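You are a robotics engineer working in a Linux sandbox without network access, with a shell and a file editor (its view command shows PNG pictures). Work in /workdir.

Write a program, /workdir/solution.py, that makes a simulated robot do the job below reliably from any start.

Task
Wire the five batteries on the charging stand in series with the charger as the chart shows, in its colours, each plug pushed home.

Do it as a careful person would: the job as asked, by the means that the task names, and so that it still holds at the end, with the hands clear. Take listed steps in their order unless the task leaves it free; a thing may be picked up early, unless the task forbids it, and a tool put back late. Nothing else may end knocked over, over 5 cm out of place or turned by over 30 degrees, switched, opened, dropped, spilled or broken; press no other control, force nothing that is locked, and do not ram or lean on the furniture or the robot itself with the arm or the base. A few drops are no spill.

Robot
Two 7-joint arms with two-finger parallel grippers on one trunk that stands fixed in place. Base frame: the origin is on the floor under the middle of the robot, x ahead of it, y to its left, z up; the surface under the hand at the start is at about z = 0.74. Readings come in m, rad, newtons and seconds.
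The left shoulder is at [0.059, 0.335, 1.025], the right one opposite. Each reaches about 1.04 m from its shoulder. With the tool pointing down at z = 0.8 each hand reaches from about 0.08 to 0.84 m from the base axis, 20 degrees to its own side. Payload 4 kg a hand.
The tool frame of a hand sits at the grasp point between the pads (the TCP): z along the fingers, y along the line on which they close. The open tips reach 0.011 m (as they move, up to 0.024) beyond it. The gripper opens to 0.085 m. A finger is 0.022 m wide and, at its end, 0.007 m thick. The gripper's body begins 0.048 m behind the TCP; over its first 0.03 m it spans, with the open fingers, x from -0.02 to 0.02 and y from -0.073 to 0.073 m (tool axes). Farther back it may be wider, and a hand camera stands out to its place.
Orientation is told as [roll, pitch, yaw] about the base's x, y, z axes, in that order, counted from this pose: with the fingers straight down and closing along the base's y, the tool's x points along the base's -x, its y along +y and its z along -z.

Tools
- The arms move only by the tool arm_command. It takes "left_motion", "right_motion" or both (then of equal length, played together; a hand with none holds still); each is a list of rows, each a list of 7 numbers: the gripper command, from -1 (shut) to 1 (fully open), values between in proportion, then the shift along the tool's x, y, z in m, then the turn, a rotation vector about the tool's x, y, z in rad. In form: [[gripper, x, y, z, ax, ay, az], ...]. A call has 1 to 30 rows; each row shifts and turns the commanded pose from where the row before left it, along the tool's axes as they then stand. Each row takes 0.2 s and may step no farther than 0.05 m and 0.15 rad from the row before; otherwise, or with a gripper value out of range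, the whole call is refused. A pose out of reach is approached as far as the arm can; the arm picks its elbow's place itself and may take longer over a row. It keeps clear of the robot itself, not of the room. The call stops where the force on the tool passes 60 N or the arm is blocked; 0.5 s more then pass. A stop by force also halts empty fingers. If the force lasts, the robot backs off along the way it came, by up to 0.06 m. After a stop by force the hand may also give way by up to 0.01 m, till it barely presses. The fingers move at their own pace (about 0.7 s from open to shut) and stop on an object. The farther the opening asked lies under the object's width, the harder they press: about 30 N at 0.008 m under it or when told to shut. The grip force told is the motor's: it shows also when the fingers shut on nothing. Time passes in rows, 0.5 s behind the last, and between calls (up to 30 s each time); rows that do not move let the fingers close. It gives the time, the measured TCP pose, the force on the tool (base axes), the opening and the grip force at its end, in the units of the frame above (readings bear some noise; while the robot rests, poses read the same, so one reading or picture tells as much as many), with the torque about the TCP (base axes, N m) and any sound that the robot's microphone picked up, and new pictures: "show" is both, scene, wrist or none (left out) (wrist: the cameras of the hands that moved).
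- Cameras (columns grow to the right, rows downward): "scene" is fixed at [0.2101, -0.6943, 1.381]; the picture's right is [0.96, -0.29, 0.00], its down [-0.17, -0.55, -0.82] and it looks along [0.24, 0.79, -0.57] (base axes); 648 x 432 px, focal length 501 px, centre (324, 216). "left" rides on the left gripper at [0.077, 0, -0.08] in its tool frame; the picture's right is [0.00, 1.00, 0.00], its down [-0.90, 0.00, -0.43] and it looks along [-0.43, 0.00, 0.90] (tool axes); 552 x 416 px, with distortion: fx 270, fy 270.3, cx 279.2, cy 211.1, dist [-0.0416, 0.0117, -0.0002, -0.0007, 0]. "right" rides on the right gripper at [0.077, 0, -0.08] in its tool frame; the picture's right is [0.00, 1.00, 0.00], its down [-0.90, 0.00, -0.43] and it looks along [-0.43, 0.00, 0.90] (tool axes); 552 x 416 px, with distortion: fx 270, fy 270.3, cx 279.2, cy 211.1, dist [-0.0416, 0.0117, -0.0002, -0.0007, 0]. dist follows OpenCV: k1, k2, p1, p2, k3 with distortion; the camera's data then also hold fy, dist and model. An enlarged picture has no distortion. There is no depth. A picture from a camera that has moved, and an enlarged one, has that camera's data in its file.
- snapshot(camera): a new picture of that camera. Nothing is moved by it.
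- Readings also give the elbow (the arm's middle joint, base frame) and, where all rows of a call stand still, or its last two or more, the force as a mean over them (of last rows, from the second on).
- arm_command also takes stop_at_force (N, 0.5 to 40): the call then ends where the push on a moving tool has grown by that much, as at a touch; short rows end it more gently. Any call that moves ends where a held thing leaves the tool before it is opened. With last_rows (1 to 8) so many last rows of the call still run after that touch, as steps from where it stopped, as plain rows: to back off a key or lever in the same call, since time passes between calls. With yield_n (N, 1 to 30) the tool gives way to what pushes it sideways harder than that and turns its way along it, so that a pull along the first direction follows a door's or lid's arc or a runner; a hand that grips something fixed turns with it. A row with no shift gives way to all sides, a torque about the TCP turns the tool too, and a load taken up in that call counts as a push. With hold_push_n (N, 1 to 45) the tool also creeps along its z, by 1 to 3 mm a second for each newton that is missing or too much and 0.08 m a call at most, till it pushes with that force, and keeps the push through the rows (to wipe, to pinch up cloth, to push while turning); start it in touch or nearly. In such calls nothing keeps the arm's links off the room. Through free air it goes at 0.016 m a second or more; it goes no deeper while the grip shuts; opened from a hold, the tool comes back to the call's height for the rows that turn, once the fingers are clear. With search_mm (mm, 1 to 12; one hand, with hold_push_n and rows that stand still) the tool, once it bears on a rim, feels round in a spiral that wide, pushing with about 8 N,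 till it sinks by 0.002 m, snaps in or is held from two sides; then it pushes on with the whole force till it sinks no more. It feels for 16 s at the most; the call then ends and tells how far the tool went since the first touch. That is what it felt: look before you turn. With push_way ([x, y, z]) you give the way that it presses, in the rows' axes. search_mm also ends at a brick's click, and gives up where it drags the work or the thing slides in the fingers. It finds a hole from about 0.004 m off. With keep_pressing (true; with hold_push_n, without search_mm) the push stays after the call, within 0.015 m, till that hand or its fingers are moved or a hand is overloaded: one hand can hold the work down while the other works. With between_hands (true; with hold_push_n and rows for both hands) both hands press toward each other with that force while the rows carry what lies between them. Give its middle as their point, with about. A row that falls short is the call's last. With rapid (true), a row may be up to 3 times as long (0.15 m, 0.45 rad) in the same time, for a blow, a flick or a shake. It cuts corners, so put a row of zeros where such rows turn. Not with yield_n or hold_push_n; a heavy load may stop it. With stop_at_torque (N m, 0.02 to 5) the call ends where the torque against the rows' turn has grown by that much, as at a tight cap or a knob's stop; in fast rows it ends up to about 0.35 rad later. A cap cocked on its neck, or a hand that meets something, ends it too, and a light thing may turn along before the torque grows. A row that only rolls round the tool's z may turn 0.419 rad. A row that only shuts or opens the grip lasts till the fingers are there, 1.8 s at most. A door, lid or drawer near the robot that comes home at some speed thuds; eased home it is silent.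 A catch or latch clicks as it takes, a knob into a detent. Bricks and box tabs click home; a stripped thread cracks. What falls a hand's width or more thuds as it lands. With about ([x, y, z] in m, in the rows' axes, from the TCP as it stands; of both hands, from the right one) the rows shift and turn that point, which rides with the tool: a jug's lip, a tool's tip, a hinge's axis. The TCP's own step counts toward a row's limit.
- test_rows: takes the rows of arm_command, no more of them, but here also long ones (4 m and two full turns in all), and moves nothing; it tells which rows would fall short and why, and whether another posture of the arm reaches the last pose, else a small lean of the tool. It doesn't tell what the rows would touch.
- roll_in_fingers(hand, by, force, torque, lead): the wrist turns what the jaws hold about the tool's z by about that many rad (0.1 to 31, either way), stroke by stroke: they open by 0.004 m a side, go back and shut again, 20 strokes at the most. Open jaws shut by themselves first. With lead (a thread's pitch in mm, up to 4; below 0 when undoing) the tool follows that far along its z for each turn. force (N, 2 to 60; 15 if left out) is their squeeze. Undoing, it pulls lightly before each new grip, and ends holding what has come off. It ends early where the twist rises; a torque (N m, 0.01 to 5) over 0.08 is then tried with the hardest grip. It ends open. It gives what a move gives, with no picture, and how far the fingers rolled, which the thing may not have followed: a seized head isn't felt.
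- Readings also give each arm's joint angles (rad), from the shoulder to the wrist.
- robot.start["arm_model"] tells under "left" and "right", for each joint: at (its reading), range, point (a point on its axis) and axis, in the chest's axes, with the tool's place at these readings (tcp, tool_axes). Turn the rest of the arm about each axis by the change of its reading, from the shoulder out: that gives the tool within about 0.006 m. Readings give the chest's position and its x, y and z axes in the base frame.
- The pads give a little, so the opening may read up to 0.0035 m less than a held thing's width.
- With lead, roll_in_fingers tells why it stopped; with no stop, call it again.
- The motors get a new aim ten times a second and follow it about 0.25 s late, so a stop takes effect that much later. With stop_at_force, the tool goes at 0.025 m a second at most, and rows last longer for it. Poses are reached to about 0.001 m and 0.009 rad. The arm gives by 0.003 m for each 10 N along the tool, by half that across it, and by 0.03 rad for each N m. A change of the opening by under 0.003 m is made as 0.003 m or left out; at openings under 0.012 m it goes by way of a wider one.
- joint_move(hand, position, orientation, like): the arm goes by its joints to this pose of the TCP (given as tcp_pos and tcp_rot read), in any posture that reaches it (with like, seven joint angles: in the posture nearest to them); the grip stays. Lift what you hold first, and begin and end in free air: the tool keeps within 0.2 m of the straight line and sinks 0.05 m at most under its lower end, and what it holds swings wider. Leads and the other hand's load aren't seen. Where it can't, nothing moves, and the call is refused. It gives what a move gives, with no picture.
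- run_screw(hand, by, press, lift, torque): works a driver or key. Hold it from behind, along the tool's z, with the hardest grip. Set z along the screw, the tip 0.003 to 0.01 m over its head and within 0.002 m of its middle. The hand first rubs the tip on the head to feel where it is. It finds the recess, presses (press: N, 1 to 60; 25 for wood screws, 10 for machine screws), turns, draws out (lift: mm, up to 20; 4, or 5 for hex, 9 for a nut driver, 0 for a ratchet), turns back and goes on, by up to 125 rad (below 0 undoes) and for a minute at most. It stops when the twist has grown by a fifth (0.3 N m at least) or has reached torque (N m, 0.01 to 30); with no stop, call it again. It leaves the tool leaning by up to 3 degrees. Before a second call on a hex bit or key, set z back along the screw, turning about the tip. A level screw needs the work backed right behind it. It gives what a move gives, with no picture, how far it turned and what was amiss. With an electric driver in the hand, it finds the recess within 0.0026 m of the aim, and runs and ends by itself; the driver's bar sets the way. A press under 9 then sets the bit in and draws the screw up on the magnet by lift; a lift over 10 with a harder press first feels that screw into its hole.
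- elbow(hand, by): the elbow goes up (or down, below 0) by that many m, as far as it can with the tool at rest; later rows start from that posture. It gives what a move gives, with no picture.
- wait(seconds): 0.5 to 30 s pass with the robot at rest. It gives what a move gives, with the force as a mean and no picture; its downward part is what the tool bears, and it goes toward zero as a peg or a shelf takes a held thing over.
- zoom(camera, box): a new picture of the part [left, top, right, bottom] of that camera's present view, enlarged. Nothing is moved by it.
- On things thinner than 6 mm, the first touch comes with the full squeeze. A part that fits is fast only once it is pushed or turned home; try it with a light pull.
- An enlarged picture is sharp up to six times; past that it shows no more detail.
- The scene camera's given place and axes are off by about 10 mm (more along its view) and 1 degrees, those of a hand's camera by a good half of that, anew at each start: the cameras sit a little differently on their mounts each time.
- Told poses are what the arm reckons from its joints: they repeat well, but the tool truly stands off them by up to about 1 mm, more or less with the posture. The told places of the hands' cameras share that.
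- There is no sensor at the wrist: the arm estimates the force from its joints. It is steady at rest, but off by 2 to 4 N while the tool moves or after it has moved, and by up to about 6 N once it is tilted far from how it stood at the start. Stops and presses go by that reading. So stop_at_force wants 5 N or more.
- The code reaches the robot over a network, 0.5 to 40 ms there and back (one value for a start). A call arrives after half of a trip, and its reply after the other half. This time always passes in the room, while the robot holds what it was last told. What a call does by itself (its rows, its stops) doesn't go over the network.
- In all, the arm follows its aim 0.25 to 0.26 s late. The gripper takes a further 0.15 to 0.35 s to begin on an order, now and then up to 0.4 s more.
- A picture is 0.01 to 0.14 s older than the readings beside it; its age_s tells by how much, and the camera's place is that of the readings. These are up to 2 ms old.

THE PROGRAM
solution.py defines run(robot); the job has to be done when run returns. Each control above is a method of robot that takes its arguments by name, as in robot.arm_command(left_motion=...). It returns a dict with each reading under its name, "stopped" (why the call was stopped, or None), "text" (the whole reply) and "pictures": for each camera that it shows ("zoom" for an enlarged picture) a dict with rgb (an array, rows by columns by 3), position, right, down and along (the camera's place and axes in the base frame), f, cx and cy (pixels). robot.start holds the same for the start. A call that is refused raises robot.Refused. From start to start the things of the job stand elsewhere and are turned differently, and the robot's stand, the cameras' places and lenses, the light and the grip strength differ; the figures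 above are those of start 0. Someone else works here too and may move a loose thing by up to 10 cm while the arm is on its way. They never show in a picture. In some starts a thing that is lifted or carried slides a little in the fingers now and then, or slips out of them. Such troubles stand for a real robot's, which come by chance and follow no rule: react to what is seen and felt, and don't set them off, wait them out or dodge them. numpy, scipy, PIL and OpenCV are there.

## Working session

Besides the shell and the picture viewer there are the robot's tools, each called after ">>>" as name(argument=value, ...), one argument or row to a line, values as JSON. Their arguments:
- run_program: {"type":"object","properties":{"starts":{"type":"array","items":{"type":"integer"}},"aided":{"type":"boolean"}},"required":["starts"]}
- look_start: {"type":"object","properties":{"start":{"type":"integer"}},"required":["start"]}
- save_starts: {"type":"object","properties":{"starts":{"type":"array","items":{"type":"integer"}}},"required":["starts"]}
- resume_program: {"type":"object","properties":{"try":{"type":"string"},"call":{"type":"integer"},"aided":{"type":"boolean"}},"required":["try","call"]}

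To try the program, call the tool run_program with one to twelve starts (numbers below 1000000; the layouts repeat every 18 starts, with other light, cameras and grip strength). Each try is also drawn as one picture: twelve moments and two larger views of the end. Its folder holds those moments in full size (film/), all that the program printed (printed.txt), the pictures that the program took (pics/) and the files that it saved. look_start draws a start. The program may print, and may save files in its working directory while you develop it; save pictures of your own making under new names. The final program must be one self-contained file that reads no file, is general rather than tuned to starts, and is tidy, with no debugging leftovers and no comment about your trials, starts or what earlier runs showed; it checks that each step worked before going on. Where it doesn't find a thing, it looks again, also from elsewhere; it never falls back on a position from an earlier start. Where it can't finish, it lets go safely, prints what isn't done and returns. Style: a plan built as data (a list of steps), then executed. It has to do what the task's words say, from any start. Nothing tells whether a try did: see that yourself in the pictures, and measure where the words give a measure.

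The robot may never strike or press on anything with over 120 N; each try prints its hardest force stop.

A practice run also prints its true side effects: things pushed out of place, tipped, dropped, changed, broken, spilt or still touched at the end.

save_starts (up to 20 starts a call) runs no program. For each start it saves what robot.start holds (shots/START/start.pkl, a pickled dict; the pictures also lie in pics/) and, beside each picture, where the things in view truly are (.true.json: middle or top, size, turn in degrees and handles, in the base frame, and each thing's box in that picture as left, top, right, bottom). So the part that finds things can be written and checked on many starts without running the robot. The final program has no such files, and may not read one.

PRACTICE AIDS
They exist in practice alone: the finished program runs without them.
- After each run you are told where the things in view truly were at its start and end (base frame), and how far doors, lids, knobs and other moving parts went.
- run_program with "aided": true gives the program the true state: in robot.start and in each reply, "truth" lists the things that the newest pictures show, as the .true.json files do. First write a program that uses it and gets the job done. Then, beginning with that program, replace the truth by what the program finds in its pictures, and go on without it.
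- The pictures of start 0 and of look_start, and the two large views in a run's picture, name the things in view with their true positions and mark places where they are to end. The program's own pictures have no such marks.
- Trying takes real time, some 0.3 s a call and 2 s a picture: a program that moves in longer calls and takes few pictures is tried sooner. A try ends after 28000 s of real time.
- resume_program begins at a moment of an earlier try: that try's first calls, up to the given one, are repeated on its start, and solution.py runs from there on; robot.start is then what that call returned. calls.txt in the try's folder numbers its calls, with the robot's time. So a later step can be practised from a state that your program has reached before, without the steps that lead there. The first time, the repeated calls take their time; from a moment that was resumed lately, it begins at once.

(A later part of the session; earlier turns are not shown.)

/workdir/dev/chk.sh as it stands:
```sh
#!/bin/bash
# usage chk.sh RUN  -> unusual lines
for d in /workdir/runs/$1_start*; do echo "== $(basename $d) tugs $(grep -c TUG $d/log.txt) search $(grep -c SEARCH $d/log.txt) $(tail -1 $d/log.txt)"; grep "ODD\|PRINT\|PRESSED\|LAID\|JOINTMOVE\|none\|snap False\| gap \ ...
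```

>>> run_program(
  starts=[29,48,25,34,22,23,24,26,27,28,32,33],
)

```text
start 29: the program ran to its end; ended at 540 s after 345 calls; force stops 0; side effects: none; picture: runs/018_start29/film.png
truly, at the start (base frame, m): red lead middle [0.401, 0.199, 0.743]; red plug middle [0.5, 0.195, 0.747], turned -104.0 degrees; red plug middle [0.49, 0.154, 0.747], turned -104.0 degrees; blue lead middle [0.449, 0.365, 0.743]; blue plug middle [0.544, 0.332, 0.747], turned -121.0 degrees; blue plug middle [0.522, 0.296, 0.747], turned -121.0 degrees; blue lead middle [0.381, 0.056, 0.743]; blue plug middle [0.477, 0.081, 0.747], turned -88.0 degrees; blue plug middle [0.479, 0.039, 0.747], turned -88.0 degrees; blue lead middle [0.424, -0.051, 0.743]; blue plug middle [0.524, -0.045, 0.747], turned -99.0 degrees; blue plug middle [0.518, -0.087, 0.747], turned -99.0 degrees; blue lead middle [0.428, -0.326, 0.743]; blue plug middle [0.523, -0.294, 0.747], turned -84.0 degrees; blue plug middle [0.527, -0.336, 0.747], turned -84.0 degrees; black lead middle [0.346, -0.15, 0.743]
truly, at the end (base frame, m): red lead middle [0.485, 0.228, 0.787]; red plug middle [0.58, 0.27, 0.802], turned -90.0 degrees; red plug middle [0.58, 0.184, 0.802], turned -90.0 degrees; blue lead middle [0.484, 0.12, 0.786]; blue plug middle [0.58, 0.148, 0.802], turned -90.0 degrees; blue plug middle [0.58, 0.096, 0.802], turned -90.0 degrees; blue lead middle [0.488, 0.015, 0.778]; blue plug middle [0.58, 0.06, 0.802], turned -90.0 degrees; blue plug middle [0.58, -0.028, 0.802], turned -90.0 degrees; blue lead middle [0.485, -0.035, 0.786]; blue plug middle [0.58, 0.008, 0.802], turned -90.0 degrees; blue plug middle [0.58, -0.08, 0.802], turned -90.0 degrees;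 blue lead middle [0.485, -0.16, 0.787]; blue plug middle [0.58, -0.116, 0.802], turned -90.0 degrees; blue plug middle [0.58, -0.204, 0.802], turned -90.0 degrees; black lead middle [0.487, -0.233, 0.789]
All twelve plugs are home, wired as the chart shows.
real 710

start 48: the program ran to its end; ended at 693 s after 397 calls; force stops 0; side effects: none; picture: runs/018_start48/film.png
truly, at the start (base frame, m): red lead middle [0.377, 0.04, 0.743]; red plug middle [0.476, 0.043, 0.747], turned -100.0 degrees; red plug middle [0.469, 0.002, 0.747], turned -100.0 degrees; blue lead middle [0.372, 0.144, 0.743]; blue plug middle [0.436, 0.221, 0.747], turned -52.0 degrees; blue plug middle [0.462, 0.188, 0.747], turned -52.0 degrees; blue lead middle [0.357, -0.111, 0.743]; blue plug middle [0.441, -0.058, 0.747], turned -70.0 degrees; blue plug middle [0.456, -0.097, 0.747], turned -70.0 degrees; blue lead middle [0.333, -0.171, 0.747]; blue plug middle [0.416, -0.126, 0.748], turned 127.0 degrees; blue plug middle [0.43, -0.169, 0.747], turned 86.0 degrees; blue lead middle [0.257, -0.354, 0.743]; blue plug middle [0.354, -0.33, 0.747], turned -89.0 degrees; blue plug middle [0.355, -0.372, 0.747], turned -89.0 degrees; black lead middle [0.361, -0.235, 0.743]
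truly, at the end (base frame, m): red lead middle [0.435, 0.128, 0.786]; red plug middle [0.53, 0.17, 0.802], turned -90.0 degrees; red plug middle [0.53, 0.084, 0.802], turned -90.0 degrees; blue lead middle [0.434, 0.02, 0.787]; blue plug middle [0.53, 0.048, 0.802], turned -90.0 degrees; blue plug middle [0.53, -0.004, 0.802], turned -90.0 degrees; blue lead middle [0.435, -0.091, 0.79]; blue plug middle [0.53, -0.04, 0.802], turned -90.0 degrees; blue lead middle [0.435, -0.136, 0.793]; black lead middle [0.437, -0.326, 0.789]; black plug middle [0.53, -0.39, 0.802], turned -90.0 degrees
All twelve plugs are home, wired as the chart shows.
real 925

start 25: the program ran to its end; ended at 554 s after 341 calls; force stops 0; side effects: none; picture: runs/018_start25/film.png
truly, at the start (base frame, m): red lead middle [0.375, 0.183, 0.743]; red plug middle [0.474, 0.193, 0.747], turned -96.0 degrees; red plug middle [0.47, 0.151, 0.747], turned -96.0 degrees; blue lead middle [0.374, 0.317, 0.743]; blue plug middle [0.473, 0.326, 0.747], turned -97.0 degrees; blue plug middle [0.468, 0.284, 0.747], turned -97.0 degrees; blue lead middle [0.336, 0.077, 0.743]; blue plug middle [0.436, 0.073, 0.747], turned -105.0 degrees; blue plug middle [0.425, 0.032, 0.747], turned -105.0 degrees; blue lead middle [0.312, -0.064, 0.743]; blue plug middle [0.403, -0.024, 0.747], turned -79.0 degrees; blue plug middle [0.411, -0.065, 0.747], turned -79.0 degrees; blue lead middle [0.303, -0.289, 0.743]; blue plug middle [0.402, -0.281, 0.747], turned -98.0 degrees; blue plug middle [0.397, -0.323, 0.747], turned -98.0 degrees; black lead middle [0.347, -0.212, 0.743]
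truly, at the end (base frame, m): red lead middle [0.435, 0.228, 0.787]; red plug middle [0.53, 0.27, 0.802], turned -90.0 degrees; red plug middle [0.53, 0.184, 0.802], turned -90.0 degrees; blue lead middle [0.434, 0.12, 0.786]; blue plug middle [0.53, 0.148, 0.802], turned -90.0 degrees; blue plug middle [0.53, 0.096, 0.802], turned -90.0 degrees; blue lead middle [0.435, 0.015, 0.786]; blue plug middle [0.53, 0.06, 0.802], turned -90.0 degrees; blue plug middle [0.53, -0.028, 0.802], turned -90.0 degrees; blue lead middle [0.435, -0.034, 0.787]; blue plug middle [0.53, 0.008, 0.802], turned -90.0 degrees; blue plug middle [0.53, -0.08, 0.802], turned -90.0 degrees; blue lead middle [0.435, -0.159, 0.786]; blue plug middle [0.53, -0.116, 0.802], turned -90.0 degrees; blue plug middle [0.53, -0.204, 0.802], turned -90.0 degrees; black lead middle [0.437, -0.228, 0.787]
All twelve plugs are home, wired as the chart shows.
real 749

start 34: the program ran to its end; ended at 555 s after 341 calls; force stops 0; side effects: none; picture: runs/018_start34/film.png
truly, at the start (base frame, m): red lead middle [0.465, 0.144, 0.743]; red plug middle [0.566, 0.141, 0.747], turned -110.0 degrees; red plug middle [0.552, 0.102, 0.747], turned -110.0 degrees; blue lead middle [0.383, 0.253, 0.743]; blue plug middle [0.474, 0.21, 0.747], turned -128.0 degrees; blue plug middle [0.448, 0.177, 0.747], turned -128.0 degrees; blue lead middle [0.453, -0.004, 0.743]; blue plug middle [0.549, 0.022, 0.747], turned -87.0 degrees; blue plug middle [0.552, -0.02, 0.747], turned -87.0 degrees; blue lead middle [0.442, -0.134, 0.743]; blue plug middle [0.533, -0.092, 0.747], turned -78.0 degrees; blue plug middle [0.542, -0.133, 0.747], turned -78.0 degrees; blue lead middle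 [0.451, -0.355, 0.743]; blue plug middle [0.535, -0.301, 0.747], turned -70.0 degrees; blue plug middle [0.549, -0.34, 0.747], turned -70.0 degrees; black lead middle [0.409, -0.225, 0.743]
truly, at the end (base frame, m): red lead middle [0.536, 0.171, 0.785]; red plug middle [0.63, 0.134, 0.802], turned -91.0 degrees; blue lead middle [0.534, 0.071, 0.787]; blue plug middle [0.63, 0.098, 0.802], turned -90.0 degrees; blue plug middle [0.63, 0.046, 0.802], turned -90.0 degrees; blue lead middle [0.535, -0.036, 0.786]; blue plug middle [0.63, 0.01, 0.802], turned -90.0 degrees; blue plug middle [0.63, -0.078, 0.802], turned -90.0 degrees; blue lead middle [0.535, -0.085, 0.788]; blue plug middle [0.63, -0.042, 0.802], turned -90.0 degrees; blue plug middle [0.63, -0.13, 0.802], turned -90.0 degrees; blue lead middle [0.535, -0.21, 0.786]; blue plug middle [0.63, -0.166, 0.802], turned -90.0 degrees; blue plug middle [0.63, -0.254, 0.802], turned -90.0 degrees; black lead middle [0.537, -0.278, 0.787]; black plug middle [0.63, -0.218, 0.802], turned -90.0 degrees
All twelve plugs are home, wired as the chart shows.
real 710

start 22: the program ran to its end; ended at 749 s after 410 calls; force stops 0; side effects: none; picture: runs/018_start22/film.png
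truly, at the start (base frame, m): red lead middle [0.292, 0.191, 0.743]; red plug middle [0.391, 0.2, 0.747], turned -97.0 degrees; red plug middle [0.386, 0.158, 0.747], turned -97.0 degrees; blue lead middle [0.377, 0.384, 0.743]; blue plug middle [0.476, 0.397, 0.747], turned -95.0 degrees; blue plug middle [0.472, 0.355, 0.747], turned -95.0 degrees; blue lead middle [0.38, 0.14, 0.744]; blue plug middle [0.464, 0.183, 0.747], turned -67.0 degrees; blue plug middle [0.48, 0.145, 0.747], turned -67.0 degrees; blue lead middle [0.386, 0.052, 0.743]; blue plug middle [0.483, 0.077, 0.747], turned -88.0 degrees; blue plug middle [0.484, 0.035, 0.747], turned -88.0 degrees; blue lead middle [0.313, -0.211, 0.745]; blue plug middle [0.413, -0.2, 0.747], turned -95.0 degrees; blue plug middle [0.408, -0.243, 0.747], turned -97.0 degrees; black lead middle [0.37, -0.178, 0.743]
truly, at the end (base frame, m): red lead middle [0.435, 0.275, 0.787]; red plug middle [0.53, 0.32, 0.802], turned -90.0 degrees; red plug middle [0.53, 0.234, 0.802], turned -90.0 degrees; blue lead middle [0.434, 0.171, 0.787]; blue plug middle [0.53, 0.198, 0.802], turned -90.0 degrees; blue plug middle [0.53, 0.146, 0.802], turned -90.0 degrees; blue lead middle [0.437, 0.075, 0.785]; blue plug middle [0.53, 0.11, 0.802], turned -90.0 degrees; blue plug middle [0.53, 0.022, 0.802], turned -90.0 degrees; blue lead middle [0.435, 0.015, 0.788]; blue plug middle [0.53, 0.058, 0.802], turned -90.0 degrees; blue plug middle [0.53, -0.03, 0.802], turned -90.0 degrees; blue lead middle [0.435, -0.108, 0.786]; blue plug middle [0.53, -0.066, 0.802], turned -90.0 degrees; blue plug middle [0.53, -0.154, 0.802], turned -90.0 degrees; black lead middle [0.437, -0.176, 0.787]
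The right arm stays in an awkward posture.
All twelve plugs are home, wired as the chart shows.
real 950

start 23: the program ran to its end; ended at 641 s after 366 calls; force stops 0; side effects: none; picture: runs/018_start23/film.png
truly, at the start (base frame, m): red lead middle [0.467, -0.011, 0.743]; red plug middle [0.55, 0.044, 0.747], turned -69.0 degrees; red plug middle [0.566, 0.005, 0.747], turned -69.0 degrees; blue lead middle [0.402, 0.113, 0.743]; blue plug middle [0.498, 0.141, 0.747], turned -86.0 degrees; blue plug middle [0.501, 0.1, 0.747], turned -86.0 degrees; blue lead middle [0.475, -0.076, 0.743]; blue plug middle [0.569, -0.043, 0.747], turned -83.0 degrees; blue plug middle [0.574, -0.085, 0.747], turned -83.0 degrees; blue lead middle [0.467, -0.147, 0.743]; blue plug middle [0.567, -0.152, 0.747], turned -105.0 degrees; blue plug middle [0.556, -0.192, 0.747], turned -105.0 degrees; blue lead middle [0.47, -0.477, 0.743]; blue plug middle [0.543, -0.409, 0.747], turned -60.0 degrees; blue plug middle [0.564, -0.446, 0.747], turned -60.0 degrees; black lead middle [0.442, -0.252, 0.743]
truly, at the end (base frame, m): red lead middle [0.535, 0.128, 0.787]; red plug middle [0.63, 0.084, 0.802], turned -90.0 degrees; blue lead middle [0.534, 0.02, 0.787]; blue plug middle [0.63, 0.048, 0.802], turned -90.0 degrees; blue plug middle [0.63, -0.004, 0.802], turned -90.0 degrees; blue lead middle [0.537, -0.085, 0.782]; blue plug middle [0.63, -0.04, 0.802], turned -90.0 degrees; blue plug middle [0.63, -0.128, 0.802], turned -90.0 degrees; blue lead middle [0.535, -0.135, 0.786]; blue plug middle [0.63, -0.092, 0.802], turned -90.0 degrees; blue plug middle [0.63, -0.18, 0.802], turned -90.0 degrees; blue lead middle [0.535, -0.26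, 0.786]; blue plug middle [0.63, -0.216, 0.802], turned -90.0 degrees; blue plug middle [0.63, -0.304, 0.802], turned -90.0 degrees; black lead middle [0.537, -0.328, 0.788]; black plug middle [0.63, -0.268, 0.802], turned -90.0 degrees
All twelve plugs are home, wired as the chart shows.
real 822

start 24: the program ran to its end; ended at 547 s after 343 calls; force stops 0; side effects: none; picture: runs/018_start24/film.png
truly, at the start (base frame, m): red lead middle [0.44, 0.098, 0.743]; red plug middle [0.538, 0.126, 0.747], turned -82.0 degrees; red plug middle [0.535, 0.088, 0.747], turned -83.0 degrees; blue lead middle [0.477, 0.305, 0.743]; blue plug middle [0.577, 0.297, 0.747], turned -107.0 degrees; blue plug middle [0.565, 0.257, 0.747], turned -107.0 degrees; blue lead middle [0.406, -0.004, 0.747]; blue plug middle [0.5, 0.006, 0.747], turned 102.0 degrees; blue plug middle [0.496, -0.039, 0.748], turned 62.0 degrees; blue lead middle [0.435, -0.177, 0.745]; blue plug middle [0.514, -0.118, 0.747], turned -65.0 degrees; blue plug middle [0.531, -0.151, 0.747], turned -66.0 degrees; blue lead middle [0.47, -0.296, 0.743]; blue plug middle [0.569, -0.278, 0.747], turned -92.0 degrees; blue plug middle [0.567, -0.32, 0.747], turned -92.0 degrees; black lead middle [0.454, -0.222, 0.743]
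truly, at the end (base frame, m): red lead middle [0.535, 0.178, 0.787]; red plug middle [0.63, 0.22, 0.802], turned -90.0 degrees; red plug middle [0.63, 0.134, 0.802], turned -90.0 degrees; blue lead middle [0.534, 0.071, 0.787]; blue plug middle [0.63, 0.098, 0.802], turned -91.0 degrees; blue plug middle [0.63, 0.046, 0.802], turned -90.0 degrees; blue lead middle [0.536, -0.035, 0.789]; blue plug middle [0.63, -0.078, 0.802], turned 90.0 degrees; blue plug middle [0.63, 0.01, 0.802], turned 90.0 degrees; blue lead middle [0.535, -0.085, 0.789]; blue plug middle [0.63, -0.042, 0.802], turned -90.0 degrees; blue plug middle [0.63, -0.13, 0.802], turned -90.0 degrees; blue lead middle [0.535, -0.21, 0.785]; blue plug middle [0.63, -0.166, 0.802], turned -90.0 degrees; blue plug middle [0.63, -0.254, 0.802], turned -90.0 degrees; black lead middle [0.537, -0.278, 0.786]
All twelve plugs are home, wired as the chart shows.
real 761

start 26: the program ran to its end; ended at 550 s after 346 calls; force stops 0; side effects: none; picture: runs/018_start26/film.png
truly, at the start (base frame, m): red lead middle [0.503, 0.197, 0.743]; red plug middle [0.602, 0.197, 0.747], turned -102.0 degrees; red plug middle [0.593, 0.156, 0.747], turned -102.0 degrees; blue lead middle [0.537, 0.345, 0.743]; blue plug middle [0.636, 0.33, 0.747], turned -111.0 degrees; blue plug middle [0.621, 0.291, 0.747], turned -111.0 degrees; blue lead middle [0.527, 0.094, 0.743]; blue plug middle [0.619, 0.054, 0.747], turned -126.0 degrees; blue plug middle [0.594, 0.02, 0.747], turned -126.0 degrees; blue lead middle [0.517, -0.127, 0.743]; blue plug middle [0.602, -0.073, 0.747], turned -70.0 degrees; blue plug middle [0.616, -0.113, 0.747], turned -70.0 degrees; blue lead middle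 [0.54, -0.369, 0.743]; blue plug middle [0.635, -0.335, 0.747], turned -83.0 degrees; blue plug middle [0.64, -0.377, 0.747], turned -83.0 degrees; black lead middle [0.538, -0.187, 0.743]
truly, at the end (base frame, m): red lead middle [0.585, 0.228, 0.787]; red plug middle [0.68, 0.27, 0.802], turned -90.0 degrees; red plug middle [0.68, 0.184, 0.802], turned -90.0 degrees; blue lead middle [0.584, 0.121, 0.786]; blue plug middle [0.68, 0.148, 0.802], turned -90.0 degrees; blue plug middle [0.68, 0.096, 0.802], turned -90.0 degrees; blue lead middle [0.585, 0.014, 0.786]; blue plug middle [0.68, 0.06, 0.802], turned -90.0 degrees; blue plug middle [0.68, -0.028, 0.802], turned -90.0 degrees; blue lead middle [0.585, -0.035, 0.788]; blue plug middle [0.68, 0.008, 0.802], turned -90.0 degrees; blue plug middle [0.68, -0.08, 0.802], turned -90.0 degrees; blue lead middle [0.585, -0.159, 0.786]; blue plug middle [0.68, -0.116, 0.802], turned -90.0 degrees; blue plug middle [0.68, -0.204, 0.802], turned -90.0 degrees; black lead middle [0.587, -0.227, 0.787]
All twelve plugs are home, wired as the chart shows.
real 652

start 27: the program ran to its end; ended at 625 s after 374 calls; force stops 0; side effects: none; picture: runs/018_start27/film.png
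truly, at the start (base frame, m): red lead middle [0.301, 0.12, 0.743]; red plug middle [0.391, 0.162, 0.747], turned -77.0 degrees; red plug middle [0.401, 0.121, 0.747], turned -77.0 degrees; blue lead middle [0.327, 0.315, 0.743]; blue plug middle [0.427, 0.308, 0.747], turned -106.0 degrees; blue plug middle [0.415, 0.268, 0.747], turned -106.0 degrees; blue lead middle [0.312, -0.003, 0.743]; blue plug middle [0.401, 0.042, 0.747], turned -75.0 degrees; blue plug middle [0.411, 0.001, 0.747], turned -75.0 degrees; blue lead middle [0.385, -0.076, 0.743]; blue plug middle [0.485, -0.074, 0.747], turned -101.0 degrees; blue plug middle [0.477, -0.116, 0.747], turned -101.0 degrees; blue lead middle [0.342, -0.283, 0.743]; blue plug middle [0.441, -0.27, 0.747], turned -95.0 degrees; blue plug middle [0.437, -0.311, 0.747], turned -95.0 degrees; black lead middle [0.334, -0.173, 0.743]
truly, at the end (base frame, m): red lead middle [0.435, 0.226, 0.787]; red plug middle [0.53, 0.27, 0.802], turned -90.0 degrees; red plug middle [0.53, 0.184, 0.802], turned -90.0 degrees; blue lead middle [0.434, 0.121, 0.786]; blue plug middle [0.53, 0.148, 0.802], turned -90.0 degrees; blue plug middle [0.53, 0.096, 0.802], turned -90.0 degrees; blue lead middle [0.435, 0.014, 0.785]; blue plug middle [0.53, 0.06, 0.802], turned -90.0 degrees; blue plug middle [0.53, -0.028, 0.802], turned -90.0 degrees; blue lead middle [0.435, -0.035, 0.788]; blue plug middle [0.53, 0.008, 0.802], turned -90.0 degrees; blue plug middle [0.53, -0.08, 0.802], turned -90.0 degrees; blue lead middle [0.435, -0.159, 0.786]; blue plug middle [0.53, -0.116, 0.802], turned -90.0 degrees; blue plug middle [0.53, -0.204, 0.802], turned -90.0 degrees; black lead middle [0.437, -0.228, 0.787]
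All twelve plugs are home, wired as the chart shows.
real 837

start 28: the program ran to its end; ended at 672 s after 393 calls; force stops 0; side effects: none; picture: runs/018_start28/film.png
truly, at the start (base frame, m): red lead middle [0.491, 0.087, 0.743]; red plug middle [0.59, 0.098, 0.747], turned -96.0 degrees; red plug middle [0.586, 0.056, 0.747], turned -96.0 degrees; blue lead middle [0.426, 0.206, 0.743]; blue plug middle [0.52, 0.239, 0.747], turned -83.0 degrees; blue plug middle [0.526, 0.198, 0.747], turned -83.0 degrees; blue lead middle [0.438, -0.037, 0.743]; blue plug middle [0.536, -0.017, 0.747], turned -91.0 degrees; blue plug middle [0.535, -0.059, 0.747], turned -91.0 degrees; blue lead middle [0.482, -0.145, 0.743]; blue plug middle [0.573, -0.118, 0.747], turned -76.0 degrees; blue plug middle [0.583, -0.159, 0.747], turned -76.0 degrees; blue lead middle [0.444, -0.268, 0.743]; blue plug middle [0.542, -0.288, 0.747], turned -114.0 degrees; blue plug middle [0.525, -0.326, 0.747], turned -114.0 degrees; black lead middle [0.38, -0.179, 0.743]
truly, at the end (base frame, m): red lead middle [0.535, 0.179, 0.786]; red plug middle [0.63, 0.22, 0.802], turned -90.0 degrees; red plug middle [0.63, 0.134, 0.802], turned -90.0 degrees; blue lead middle [0.534, 0.071, 0.787]; blue plug middle [0.63, 0.098, 0.802], turned -90.0 degrees; blue plug middle [0.63, 0.046, 0.802], turned -90.0 degrees; blue lead middle [0.535, -0.033, 0.786]; blue plug middle [0.63, 0.01, 0.802], turned -90.0 degrees; blue plug middle [0.63, -0.078, 0.802], turned -90.0 degrees; blue lead middle [0.536, -0.074, 0.79]; blue plug middle [0.63, -0.042, 0.802], turned -90.0 degrees; blue plug middle [0.63, -0.13, 0.802], turned -90.0 degrees; blue lead middle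 [0.536, -0.211, 0.784]; blue plug middle [0.63, -0.166, 0.802], turned -90.0 degrees; blue plug middle [0.63, -0.254, 0.802], turned -90.0 degrees; black lead middle [0.551, -0.272, 0.792]
All twelve plugs are home, wired as the chart shows.
real 849

start 32: the program ran to its end; ended at 1042 s after 521 calls; force stops 0; side effects: none; picture: runs/018_start32/film.png
truly, at the start (base frame, m): red lead middle [0.485, 0.185, 0.743]; red plug middle [0.574, 0.229, 0.747], turned -76.0 degrees; red plug middle [0.584, 0.189, 0.747], turned -76.0 degrees; blue lead middle [0.42, 0.352, 0.743]; blue plug middle [0.52, 0.357, 0.747], turned -99.0 degrees; blue plug middle [0.513, 0.316, 0.747], turned -99.0 degrees; blue lead middle [0.446, 0.042, 0.747]; blue plug middle [0.52, 0.113, 0.747], turned -55.0 degrees; blue plug middle [0.542, 0.066, 0.748], turned -64.0 degrees; blue lead middle [0.439, 0.033, 0.743]; blue plug middle [0.539, 0.02, 0.747], turned -109.0 degrees; blue plug middle [0.522, -0.022, 0.747], turned -111.0 degrees; blue lead middle [0.433, -0.237, 0.743]; blue plug middle [0.532, -0.221, 0.747], turned -93.0 degrees; blue plug middle [0.53, -0.263, 0.747], turned -93.0 degrees; black lead middle [0.405, -0.143, 0.743]
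truly, at the end (base frame, m): red lead middle [0.535, 0.278, 0.787]; red plug middle [0.63, 0.32, 0.802], turned -90.0 degrees; red plug middle [0.63, 0.234, 0.802], turned -90.0 degrees; blue lead middle [0.534, 0.17, 0.786]; blue plug middle [0.63, 0.198, 0.802], turned -90.0 degrees; blue plug middle [0.63, 0.146, 0.802], turned -90.0 degrees; blue lead middle [0.535, 0.065, 0.786]; blue plug middle [0.63, 0.11, 0.802], turned -90.0 degrees; blue plug middle [0.63, 0.022, 0.802], turned -90.0 degrees; blue lead middle [0.542, 0.024, 0.791]; blue plug middle [0.63, 0.058, 0.802], turned -90.0 degrees; blue plug middle [0.63, -0.03, 0.802], turned -90.0 degrees; blue lead middle [0.536, -0.111, 0.782]; blue plug middle [0.63, -0.066, 0.802], turned -90.0 degrees; blue plug middle [0.63, -0.154, 0.802], turned -90.0 degrees; black lead middle [0.55, -0.174, 0.794]
All twelve plugs are home, wired as the chart shows.
real 1239

start 33: the program ran to its end; ended at 581 s after 358 calls; force stops 0; side effects: none; picture: runs/018_start33/film.png
truly, at the start (base frame, m): red lead middle [0.341, 0.154, 0.743]; red plug middle [0.44, 0.139, 0.747], turned -111.0 degrees; red plug middle [0.425, 0.1, 0.747], turned -111.0 degrees; blue lead middle [0.316, 0.22, 0.743]; blue plug middle [0.416, 0.23, 0.747], turned -96.0 degrees; blue plug middle [0.411, 0.188, 0.747], turned -97.0 degrees; blue lead middle [0.313, -0.017, 0.743]; blue plug middle [0.413, -0.009, 0.747], turned -98.0 degrees; blue plug middle [0.407, -0.051, 0.747], turned -98.0 degrees; blue lead middle [0.38, -0.138, 0.745]; blue plug middle [0.474, -0.107, 0.747], turned -87.0 degrees; blue plug middle [0.477, -0.149, 0.747], turned -87.0 degrees; blue lead middle [0.334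, -0.385, 0.743]; blue plug middle [0.414, -0.326, 0.747], turned -66.0 degrees; blue plug middle [0.431, -0.364, 0.747], turned -66.0 degrees; black lead middle [0.28, -0.138, 0.743]
truly, at the end (base frame, m): red lead middle [0.435, 0.177, 0.787]; red plug middle [0.53, 0.22, 0.802], turned -90.0 degrees; red plug middle [0.53, 0.134, 0.802], turned -89.0 degrees; blue lead middle [0.434, 0.071, 0.787]; blue plug middle [0.53, 0.098, 0.802], turned -91.0 degrees; blue plug middle [0.53, 0.046, 0.802], turned -90.0 degrees; blue lead middle [0.435, -0.036, 0.786]; blue plug middle [0.53, 0.01, 0.802], turned -90.0 degrees; blue plug middle [0.53, -0.078, 0.802], turned -90.0 degrees; blue lead middle [0.435, -0.088, 0.788]; blue plug middle [0.53, -0.042, 0.802], turned -90.0 degrees; blue plug middle [0.53, -0.13, 0.802], turned -90.0 degrees; blue lead middle [0.437, -0.21, 0.782]; blue plug middle [0.53, -0.166, 0.802], turned -90.0 degrees; blue plug middle [0.53, -0.254, 0.802], turned -90.0 degrees; black lead middle [0.45, -0.273, 0.793]
All twelve plugs are home, wired as the chart shows.
real 748
```

```bash
cd /workdir; dev/chk.sh 018 190; mkdir -p dev/src_v018; cp src/* dev/src_v018/
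```

```text
== 018_start22 tugs 5 search 0 [ 750s c410 v92] real 950
[   5s c3 v0] JOINTMOVE left [0.333, 0.775, 1.723, 1.48, -0.777, 1.744, -3.061]
[ 440s c256 v56] JOINTMOVE right [0.309, 0.55, 1.374, 1.48, 2.601, -1.552, -0.154]
[ 440s c256 v56] PRINT The right arm stays in an awkward posture.
[ 445s c259 v56] JOINTMOVE right [0.316, 0.548, 1.379, 1.484, 2.602, -1.541, -0.155]
== 018_start23 tugs 2 search 1 [ 640s c366 v85] real 822
[   3s c2 v0] JOINTMOVE right [0.339, 0.777, 1.724, 1.485, -0.78, 1.737, -3.058]
== 018_start24 tugs 1 search 0 [ 547s c343 v80] real 761
== 018_start25 tugs 1 search 0 [ 554s c341 v80] real 749
== 018_start26 tugs 1 search 0 [ 550s c346 v80] real 652
[ 201s c127 v33]   ODD r err [ 0.7 -0.6 -3.3] F [-0.5 -1.4 -2.1] op 0.0852 gf 0.0   [-1.124, 0.454, -0.958, 1.438, 0.368, 1.435, 2.11]
== 018_start27 tugs 3 search 0 [ 625s c374 v86] real 837
== 018_start28 tugs 4 search 1 [ 672s c393 v89] real 849
== 018_start29 tugs 1 search 1 [ 540s c345 v80] real 710
== 018_start32 tugs 12 search 1 [1042s c521 v119] real 1239
[ 358s c179 v47]   ODD r err [ 2.2 -0.9  2.1] F [ 5.6 -2.3  2.2] op 0.0141 gf 33.9   [0.187, 1.169, -0.796, 1.154, 0.518, 1.328, 2.246]
[ 363s c181 v47]   ODD r err [-2.9  1.4 -2.8] F [ 0.6  0.5 -1.5] op 0.0237 gf 0.1   [0.199, 1.134, -0.808, 1.052, 0.49, 1.454, 2.274]
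[ 369s c182 v47] LAID
== 018_start33 tugs 1 search 3 [ 581s c358 v80] real 748
== 018_start34 tugs 1 search 1 [ 555s c341 v80] real 710
[ 277s c169 v41]   ODD l err [ 3.  -0.1  0.3] F [ 0.1  0.7 -0.8] op 0.0853 gf 0.1   [-0.637, 0.318, -0.188, 1.435, 0.061, 1.396, 2.391]
== 018_start48 tugs 4 search 0 [ 693s c397 v92] real 925
[   3s c2 v0] JOINTMOVE right [1.815, -0.586, 1.794, 1.473, 0.569, 1.536, 1.939]
[ 197s c119 v35]   ODD l err [54.7 21.5  1.2] F [ 3.7  0.2 -0.7] op 0.0029 gf 39.2 stopped in row 20 (left hand): the force on the tool changed by as muc  [0.771, 0.988, -0.393, 1.257, 0.398
[ 201s c121 v35]   ODD l err [ 2.   1.6 -1.7] F [ 5.3  0.5 -3.5] op 0.0229 gf 0.3   [0.757, 0.922, -0.417, 1.227, 0.379, 1.065, 1.969]
[ 203s c122 v35]   ODD l err [  10.     6.2 -106.4] F [ 5.1  1.3 -4.6] op 0.0229 gf 1.0 stopped in row 7 (left hand): the force on the tool changed by as much  [0.735, 0.902, -0.433, 1.196, 
[ 204s c123 v35]   ODD l err [ 15.4   9.8 -97.2] F [ 5.1 -0.2 -5.3] op 0.0229 gf 0.2 stopped in row 5 (left hand): the force on the tool changed by as much  [0.723, 0.897, -0.438, 1.175, 0.3
[ 208s c124 v35]   ODD l err [-3.4 -1.6  1.7] F [ 0.9 -0.6  0.1] op 0.0229 gf 0.4   [0.742, 0.984, -0.41, 1.243, 0.41, 1.002, 1.972]
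```

View /workdir/runs/018_start32/film.png

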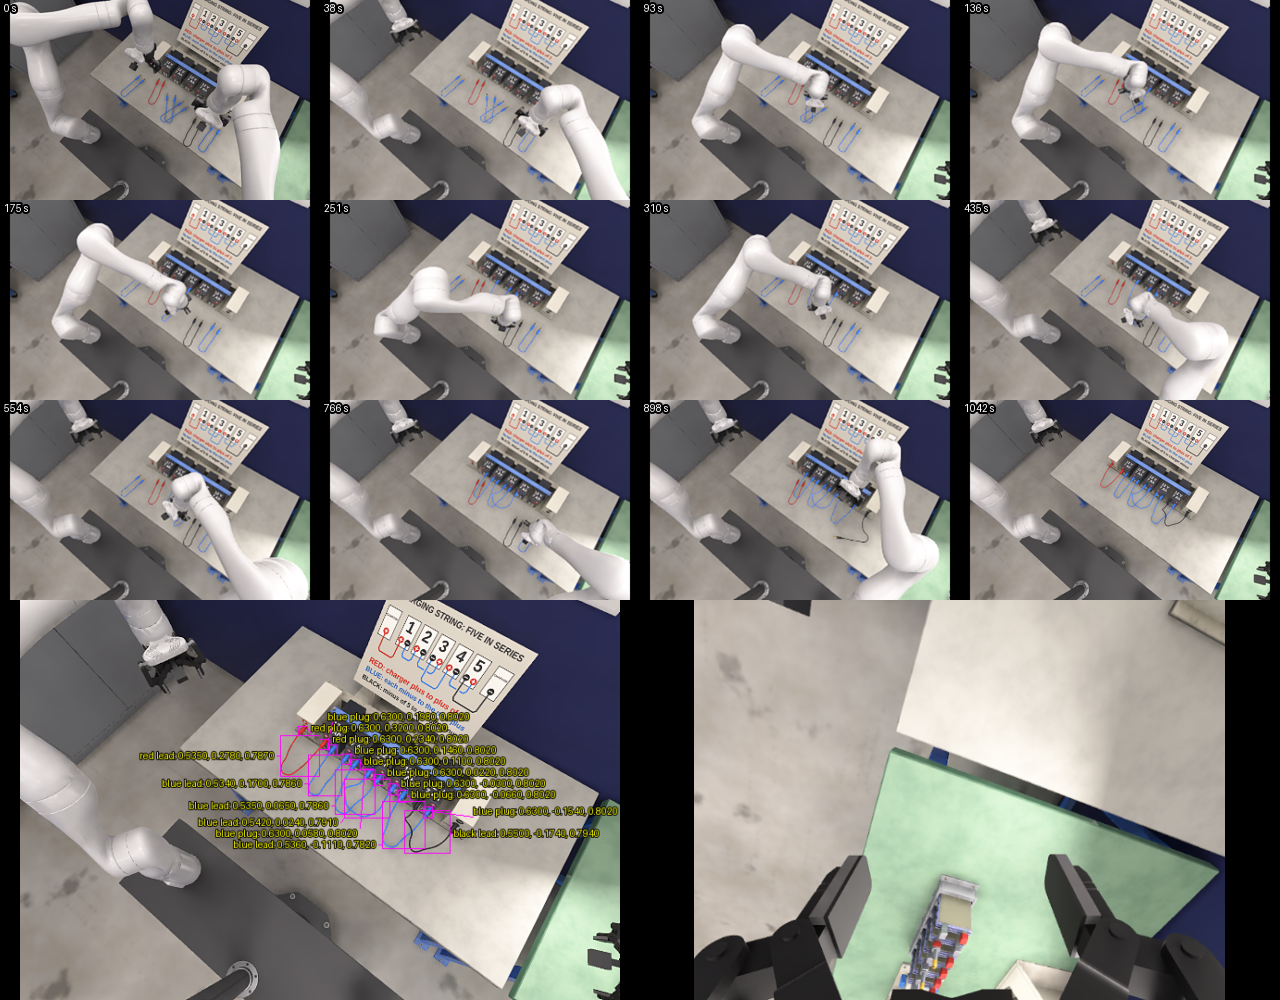

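```bash
cd /workdir; grep -v "  mv\|again\| gap " runs/018_start32/log.txt | cut -c1-260 | head -70
```

```text
[  31s c24 v11] stand [0.6402 0.0402 0.8019] 0.0011
[  49s c37 v17] scene0 13.4s red(0.584,0.232,0.746 y14 p0 s0.90)-red(0.594,0.191,0.747 y14 p0 s0.89) m88 | blu(0.523,0.314,0.747 y-8 p0 s0.89)-blu(0.530,0.356,0.747 y-8 p0 s0.88) m43 | blu(0.532,-0.026,0.746 y-20 p0 s0.86)-blu(0.548,0.017,0.746 y-19 p0 s0.85) 
[  49s c37 v17] plan [('blue', (4, 6), 0.03), ('blue', (5, 7), -0.03), ('blue', (2, 3), 0.3), ('blue', (8, 10), -0.28), ('black', (9, 11), -0.18), ('red', (0, 1), 0.16)]
[  68s c43 v20] scene1 6.4s red(0.584,0.232,0.747 y15 p0 s0.90)-red(0.594,0.192,0.747 y14 p0 s0.89) m108 | blu(0.531,-0.025,0.748 y-21 p0 s0.90)-blu(0.548,0.018,0.747 y-18 p0 s0.89) m9 | blu(0.523,0.315,0.747 y-6 p-3 s0.89)-blu(0.529,0.356,0.748 y-7 p0 s0.89) 
[  68s c43 v20] MOVE 1.0s blu(0.551,0.071,0.747 y26 p-3 s0.88) -> 6 left cov None tilt 0.23 back 0.017 w 0.024 sh 0.0000 rev 0 dir 1 cost 0.01 
[  79s c47 v22] scene2 10.0s red(0.584,0.232,0.747 y15 p0 s0.91)-red(0.594,0.192,0.747 y15 p0 s0.90) m108 | blu(0.548,0.018,0.748 y-19 p0 s0.92)-blu(0.532,-0.025,0.747 y-20 p0 s0.92) m3 | blu(0.529,0.356,0.748 y-7 p0 s0.91)-blu(0.523,0.314,0.748 y-6 p0 s0.91) 
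[  79s c47 v22] MOVE 0.8s blu(0.551,0.071,0.747 y25 p-5 s0.91) -> 6 left cov None tilt 0.21 back 0.017 w 0.024 sh 0.0000 rev 0 dir 1 cost 0.01 
[ 112s c63 v23] inserted snap True
[ 118s c69 v26] scene3 6.3s red(0.594,0.192,0.747 y15 p0 s0.89)-red(0.584,0.232,0.747 y14 p0 s0.88) m108 | @6-blu(0.540,0.141,0.747 y61 p-3 s0.86) m58 | blu(0.530,0.356,0.747 y-8 p0 s0.88)-blu(0.523,0.315,0.747 y-6 p0 s0.87) m59 | blu(0.532,-0.025,0.747 y-21 p
[ 118s c69 v26] MOVE 0.2s blu(0.540,0.141,0.747 y61 p-3 s0.86) -> 4 left cov None tilt 0.24 back 0.017 w 0.024 sh 0.0000 rev 0 dir 1 cost -0.02 
[ 146s c80 v27] SEARCH time: 145.8 / left_tcp_pos: [0.6136, 0.1094, 0.8241] / left_tcp_rot: [0.028, -0.232, -0.009] / left_ft_force: [-2.3, -1.0, -1.4] / left_mean force: [-10.06, -0.05, 0.67] / left_wrist_torque: [0.07, -0.06, 0.01] / left_opening: 0.0136 / l
[ 151s c86 v27] inserted snap True
[ 156s c92 v30] scene4 5.5s red(0.583,0.232,0.747 y14 p0 s0.91)-red(0.594,0.192,0.747 y14 p0 s0.91) m53 | blu(0.540,-0.262,0.748 y-5 p0 s0.90)-blu(0.542,-0.221,0.748 y-5 p0 s0.90) m57 | blu(0.532,-0.025,0.747 y-20 p0 s0.90)-blu(0.548,0.018,0.747 y-18 p0 s0.81)
[ 156s c92 v30] MOVE 1.6s blu(0.532,-0.025,0.747 y-20 p0 s0.90) -> 7 left cov None tilt 0.30 back 0.017 w 0.024 sh 0.0000 rev 0 dir 1 cost 0.03 
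[ 185s c107 v31] inserted snap True
[ 190s c113 v34] scene5 5.0s red(0.594,0.191,0.747 y14 p0 s0.91)-red(0.584,0.232,0.747 y14 p0 s0.91) m53 | @7-blu(0.609,0.050,0.747 y25 p0 s0.80) m58 | blu(0.542,-0.221,0.747 y-4 p0 s0.90)-blu(0.540,-0.263,0.747 y-3 p0 s0.89) m57 | bla(0.511,-0.111,0.746 y4 p0
[ 190s c113 v34] TUG 1.8s blu(0.609,0.050,0.747 y25 p0 s0.80) -> 5 left cov 0.02 pinch [0.5263 0.0081 0.7651] pull [-0.0919 -0.0919  0.    ] yaw 0.56 cost 1.27
[ 223s c127 v37] scene6 5.6s red(0.583,0.232,0.747 y14 p0 s0.91)-red(0.594,0.191,0.747 y14 p0 s0.90) m107 | @7-blu(0.549,0.038,0.747 y27 p0 s0.79) m58 | blu(0.542,-0.221,0.748 y-4 p0 s0.89)-blu(0.540,-0.262,0.748 y-4 p0 s0.89) m57 | bla(0.511,-0.111,0.747 y3 p
[ 223s c127 v37] TUG 2.2s blu(0.549,0.038,0.747 y27 p0 s0.79) -> 5 left cov 0.0 pinch [0.4838 0.0061 0.7651] pull [-0.0707 -0.0707  0.    ] yaw 3.51 cost 1.09
[ 266s c141 v40] scene7 4.4s red(0.583,0.232,0.747 y15 p0 s0.91)-red(0.594,0.191,0.747 y14 p0 s0.91) m53 | @7-blu(0.492,-0.054,0.747 y-125 p0 s0.80) m57 | blu(0.542,-0.221,0.746 y-5 p-3 s0.89)-blu(0.540,-0.263,0.747 y-4 p0 s0.88) m57 | bla(0.511,-0.111,0.747 y
[ 266s c141 v40] TUG 1.9s blu(0.492,-0.054,0.747 y-125 p0 s0.80) -> 5 left cov 0.105 pinch [0.4816 0.0154 0.7651] pull [0.04 0.   0.  ] yaw 1.30 cost 2.11
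[ 298s c155 v43] scene8 4.2s red(0.584,0.232,0.747 y14 p0 s0.92)-red(0.594,0.191,0.748 y15 p0 s0.90) m106 | @7-blu(0.533,-0.067,0.747 y-99 p0 s0.78) m57 | blu(0.542,-0.220,0.748 y-3 p0 s0.91)-blu(0.540,-0.262,0.748 y-4 p0 s0.89) m58 | bla(0.511,-0.111,0.747 y4
[ 298s c155 v43] TUG 1.9s blu(0.533,-0.067,0.747 y-99 p0 s0.78) -> 5 left cov 0.095 pinch [0.4899 0.0155 0.7651] pull [ 0.0268 -0.0647  0.    ] yaw 0.94 cost 1.66
[ 329s c169 v46] scene9 6.6s red(0.594,0.192,0.747 y15 p0 s0.90)-red(0.584,0.232,0.747 y15 p0 s0.89) m106 | @7-blu(0.550,-0.073,0.747 y-74 p0 s0.78) m57 | blu(0.542,-0.221,0.747 y-4 p0 s0.91)-blu(0.540,-0.263,0.747 y-4 p0 s0.89) m58 | bla(0.511,-0.111,0.747 y4
[ 329s c169 v46] MOVE 2.4s blu(0.550,-0.073,0.747 y-74 p0 s0.78) -> 5 right cov None tilt -0.35 back 0.017 w 0.024 sh 0.0000 rev 0 dir 0 cost 3.01 
[ 358s c179 v47]   ODD r err [ 2.2 -0.9  2.1] F [ 5.6 -2.3  2.2] op 0.0141 gf 33.9   [0.187, 1.169, -0.796, 1.154, 0.518, 1.328, 2.246]
[ 363s c181 v47]   ODD r err [-2.9  1.4 -2.8] F [ 0.6  0.5 -1.5] op 0.0237 gf 0.1   [0.199, 1.134, -0.808, 1.052, 0.49, 1.454, 2.274]
[ 369s c182 v47] LAID
[ 374s c188 v50] scene10 5.8s red(0.584,0.232,0.747 y16 p-4 s0.82)-red(0.594,0.191,0.747 y15 p0 s0.81) m107 | @7-blu(0.482,-0.039,0.748 y-64 p0 s0.73) m57 | blu(0.542,-0.222,0.747 y-3 p0 s0.82)-blu(0.540,-0.264,0.747 y-5 p0 s0.77) m60 | bla(0.511,-0.112,0.746 
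[ 374s c188 v50] TUG 2.6s blu(0.482,-0.039,0.748 y-64 p0 s0.73) -> 5 right cov None pinch [0.4536 0.0173 0.7651] pull [-0.0153 -0.037   0.    ] yaw 4.19 cost 0.98
[ 418s c204 v53] scene11 7.8s red(0.583,0.232,0.747 y16 p-3 s0.84)-red(0.594,0.191,0.747 y15 p0 s0.82) m108 | @7-blu(0.490,-0.066,0.747 y-39 p-3 s0.75) m57 | blu(0.542,-0.221,0.747 y-1 p0 s0.78)-blu(0.539,-0.264,0.748 y-5 p0 s0.77) m60 | bla(0.511,-0.112,0.746
[ 418s c204 v53] TUG 3.4s blu(0.490,-0.066,0.747 y-39 p-3 s0.75) -> 5 right cov None pinch [ 0.4336 -0.0205  0.7651] pull [0.0283 0.0283 0.    ] yaw 0.59 cost 0.99
[ 453s c218 v56] scene12 5.6s red(0.594,0.191,0.746 y16 p-3 s0.82)-red(0.584,0.232,0.746 y16 p-4 s0.81) m107 | @7-blu(0.509,-0.029,0.747 y-35 p0 s0.71) m57 | blu(0.542,-0.222,0.747 y-2 p0 s0.81)-blu(0.540,-0.264,0.747 y-6 p-4 s0.78) m60 | bla(0.510,-0.112,0.74
[ 453s c218 v56] TUG 2.7s blu(0.509,-0.029,0.747 y-35 p0 s0.71) -> 5 right cov None pinch [0.4655 0.0021 0.7651] pull [ 0.0283 -0.0283  0.    ] yaw 3.76 cost 0.52
[ 494s c233 v59] scene13 5.8s red(0.584,0.232,0.747 y15 p0 s0.84)-red(0.594,0.191,0.747 y15 p0 s0.82) m108 | @7-blu(0.508,-0.050,0.747 y-38 p0 s0.67) m56 | blu(0.542,-0.222,0.747 y-2 p0 s0.78)-blu(0.540,-0.264,0.747 y-6 p-4 s0.76) m60 | bla(0.511,-0.112,0.746 
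[ 494s c233 v59] TUG 3.6s blu(0.508,-0.050,0.747 y-38 p0 s0.67) -> 5 right cov None pinch [ 0.4599 -0.0116  0.7651] pull [-0.0283 -0.0283  0.    ] yaw 0.78 cost 0.69
[ 528s c247 v62] scene14 4.9s red(0.584,0.232,0.746 y16 p-3 s0.82)-red(0.594,0.191,0.747 y14 p0 s0.80) m107 | @7-blu(0.500,-0.068,0.747 y-21 p0 s0.68) m56 | blu(0.542,-0.222,0.747 y-2 p0 s0.81)-blu(0.539,-0.264,0.747 y-5 p-3 s0.77) m60 | bla(0.510,-0.112,0.746
[ 528s c247 v62] TUG 2.3s blu(0.500,-0.068,0.747 y-21 p0 s0.68) -> 5 right cov None pinch [ 0.4502 -0.0491  0.7651] pull [-0.0283  0.0283  0.    ] yaw 0.34 cost 0.92
[ 559s c261 v65] scene15 5.8s red(0.594,0.191,0.747 y15 p0 s0.83)-red(0.584,0.232,0.746 y16 p-4 s0.82) m107 | @7-blu(0.499,-0.041,0.747 y-14 p0 s0.73) m57 | blu(0.542,-0.222,0.747 y-4 p0 s0.81)-blu(0.539,-0.264,0.748 y-5 p0 s0.76) m60 | bla(0.511,-0.112,0.746 
[ 559s c261 v65] TUG 3.9s blu(0.499,-0.041,0.747 y-14 p0 s0.73) -> 5 right cov None pinch [ 0.4475 -0.0273  0.7651] pull [-0.0283 -0.0283  0.    ] yaw 3.37 cost 0.58
[ 600s c275 v68] scene16 7.9s red(0.584,0.232,0.746 y17 p-5 s0.82)-red(0.594,0.191,0.747 y15 p0 s0.81) m108 | @7-blu(0.498,-0.066,0.747 y-8 p0 s0.65) m55 | blu(0.542,-0.222,0.747 y-2 p0 s0.81)-blu(0.539,-0.264,0.747 y-4 p0 s0.76) m60 | bla(0.510,-0.112,0.746 y
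[ 600s c275 v68] TUG 4.4s blu(0.498,-0.066,0.747 y-8 p0 s0.65) -> 5 right cov None pinch [ 0.4159 -0.0559  0.7651] pull [0.   0.04 0.  ] yaw 2.89 cost 0.65
[ 642s c289 v71] scene17 5.2s red(0.584,0.232,0.746 y16 p-4 s0.83)-red(0.594,0.191,0.747 y15 p0 s0.81) m107 | @7-blu(0.497,-0.007,0.747 y7 p0 s0.81) m57 | blu(0.542,-0.222,0.747 y-3 p0 s0.81)-blu(0.540,-0.264,0.747 y-4 p0 s0.76) m60 | bla(0.511,-0.112,0.746 y4
[ 642s c289 v71] MOVE 0.2s blu(0.497,-0.007,0.747 y7 p0 s0.81) -> 5 right cov None tilt 0.30 back 0.017 w 0.024 sh 0.0000 rev 0 dir 1 cost 0.01 
[ 669s c304 v72] inserted snap True
[ 680s c311 v75] scene18 7.5s red(0.594,0.191,0.748 y13 p0 s0.91)-red(0.584,0.232,0.747 y13 p0 s0.90) m108 | blu(0.523,0.314,0.747 y-8 p0 s0.89)-blu(0.530,0.356,0.747 y-8 p0 s0.89) m63 LONE []
[ 680s c311 v75] MOVE 0.7s blu(0.523,0.314,0.747 y-8 p0 s0.89) -> 3 left cov None tilt 0.30 back 0.017 w 0.024 sh 0.0000 rev 0 dir 1 cost -0.03 
[ 710s c326 v76] inserted snap True
[ 716s c332 v79] scene19 5.2s red(0.594,0.191,0.747 y13 p0 s0.90)-red(0.584,0.232,0.747 y13 p0 s0.90) m106 | @3-blu(0.523,0.301,0.747 y68 p0 s0.87) m56 LONE []
[ 716s c332 v79] MOVE 0.3s blu(0.523,0.301,0.747 y68 p0 s0.87) -> 2 left cov None tilt 0.30 back 0.017 w 0.024 sh 0.0000 rev 0 dir 1 cost -0.05 
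[ 744s c347 v80] inserted snap True
[ 754s c354 v83] scene20 5.8s blu(0.542,-0.222,0.747 y-2 p0 s0.78)-blu(0.540,-0.264,0.747 y-3 p0 s0.76) m63 | bla(0.515,-0.154,0.746 y5 p0 s0.81)-bla(0.510,-0.112,0.746 y5 p0 s0.81) m108 LONE []
[ 754s c354 v83] MOVE 0.4s blu(0.542,-0.222,0.747 y-2 p0 s0.78) -> 8 right cov None tilt 0.30 back 0.017 w 0.024 sh 0.0000 rev 0 dir 1 cost -0.03 
[ 782s c369 v84] inserted snap True
[ 788s c375 v87] scene21 5.6s @8-blu(0.534,-0.245,0.747 y-58 p-4 s0.73) m43 | bla(0.511,-0.112,0.747 y5 p0 s0.81)-bla(0.515,-0.153,0.747 y5 p0 s0.73) m107 LONE ['blu(0.594,-0.066,0.843 y-178 p3 s0.53)']
[ 788s c375 v87] MOVE 0.3s blu(0.534,-0.245,0.747 y-58 p-4 s0.73) -> 10 right cov None tilt 0.22 back 0.017 w 0.024 sh 0.0000 rev 0 dir 1 cost -0.06 
[ 817s c391 v88] inserted snap True
[ 823s c397 v91] scene22 4.1s bla(0.515,-0.153,0.747 y5 p0 s0.77)-bla(0.511,-0.112,0.747 y5 p0 s0.72) m108 LONE ['blu(0.633,-0.029,0.746 y175 p-5 s0.41)']
[ 823s c397 v91] MOVE 3.0s bla(0.515,-0.153,0.747 y5 p0 s0.77) -> 11 right cov 0.0 tilt 0.30 back 0.017 w 0.021 sh -0.0015 rev 0 dir 1 cost 0.45 DRAW [-0.0249 -0.0023]
[ 854s c413 v92] inserted snap True
[ 860s c419 v95] scene23 6.6s @11-bla(0.506,-0.104,0.747 y77 p0 s0.72) m102 LONE ['blu(0.614,0.150,0.796 y164 p-22 s0.61)', 'blu(0.633,-0.028,0.746 y175 p-5 s0.40)']
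[ 860s c419 v95] TUG 2.0s bla(0.506,-0.104,0.747 y77 p0 s0.72) -> 9 right cov 0.0 pinch [ 0.4907 -0.1748  0.7651] pull [-0.0383 -0.0924  0.    ] yaw 1.82 cost 1.18
[ 898s c433 v98] scene24 4.9s @11-bla(0.420,-0.176,0.747 y117 p0 s0.79) m102 LONE ['blu(0.594,-0.068,0.843 y-179 p3 s0.52)']
[ 898s c433 v98] MOVE 0.2s bla(0.420,-0.176,0.747 y117 p0 s0.79) -> 9 right cov None tilt 0.30 back 0.017 w 0.024 sh 0.0000 rev 0 dir 1 cost -0.05 
[ 936s c451 v99] inserted snap True
[ 946s c458 v102] scene25 5.1s red(0.584,0.232,0.747 y13 p0 s0.90)-red(0.594,0.191,0.747 y13 p0 s0.80) m106 LONE ['blu(0.634,0.105,0.748 y174 p0 s0.43)']
[ 946s c458 v102] MOVE 2.3s red(0.584,0.232,0.747 y13 p0 s0.90) -> 0 left cov None tilt 0.30 back 0.017 w 0.024 sh 0.0000 rev 0 dir 1 cost 0.03 
[ 975s c473 v103] inserted snap True
[ 980s c479 v106] scene26 5.0s @0-red(0.584,0.200,0.747 y-43 p0 s0.79) m102 LONE []
[ 980s c479 v106] MOVE 0.2s red(0.584,0.200,0.747 y-43 p0 s0.79) -> 1 left cov 0.0 tilt 0.30 back 0.017 w 0.024 sh 0.0000 rev 1 dir 1 cost 0.83 DRAW [-0.0291  0.0274]
```

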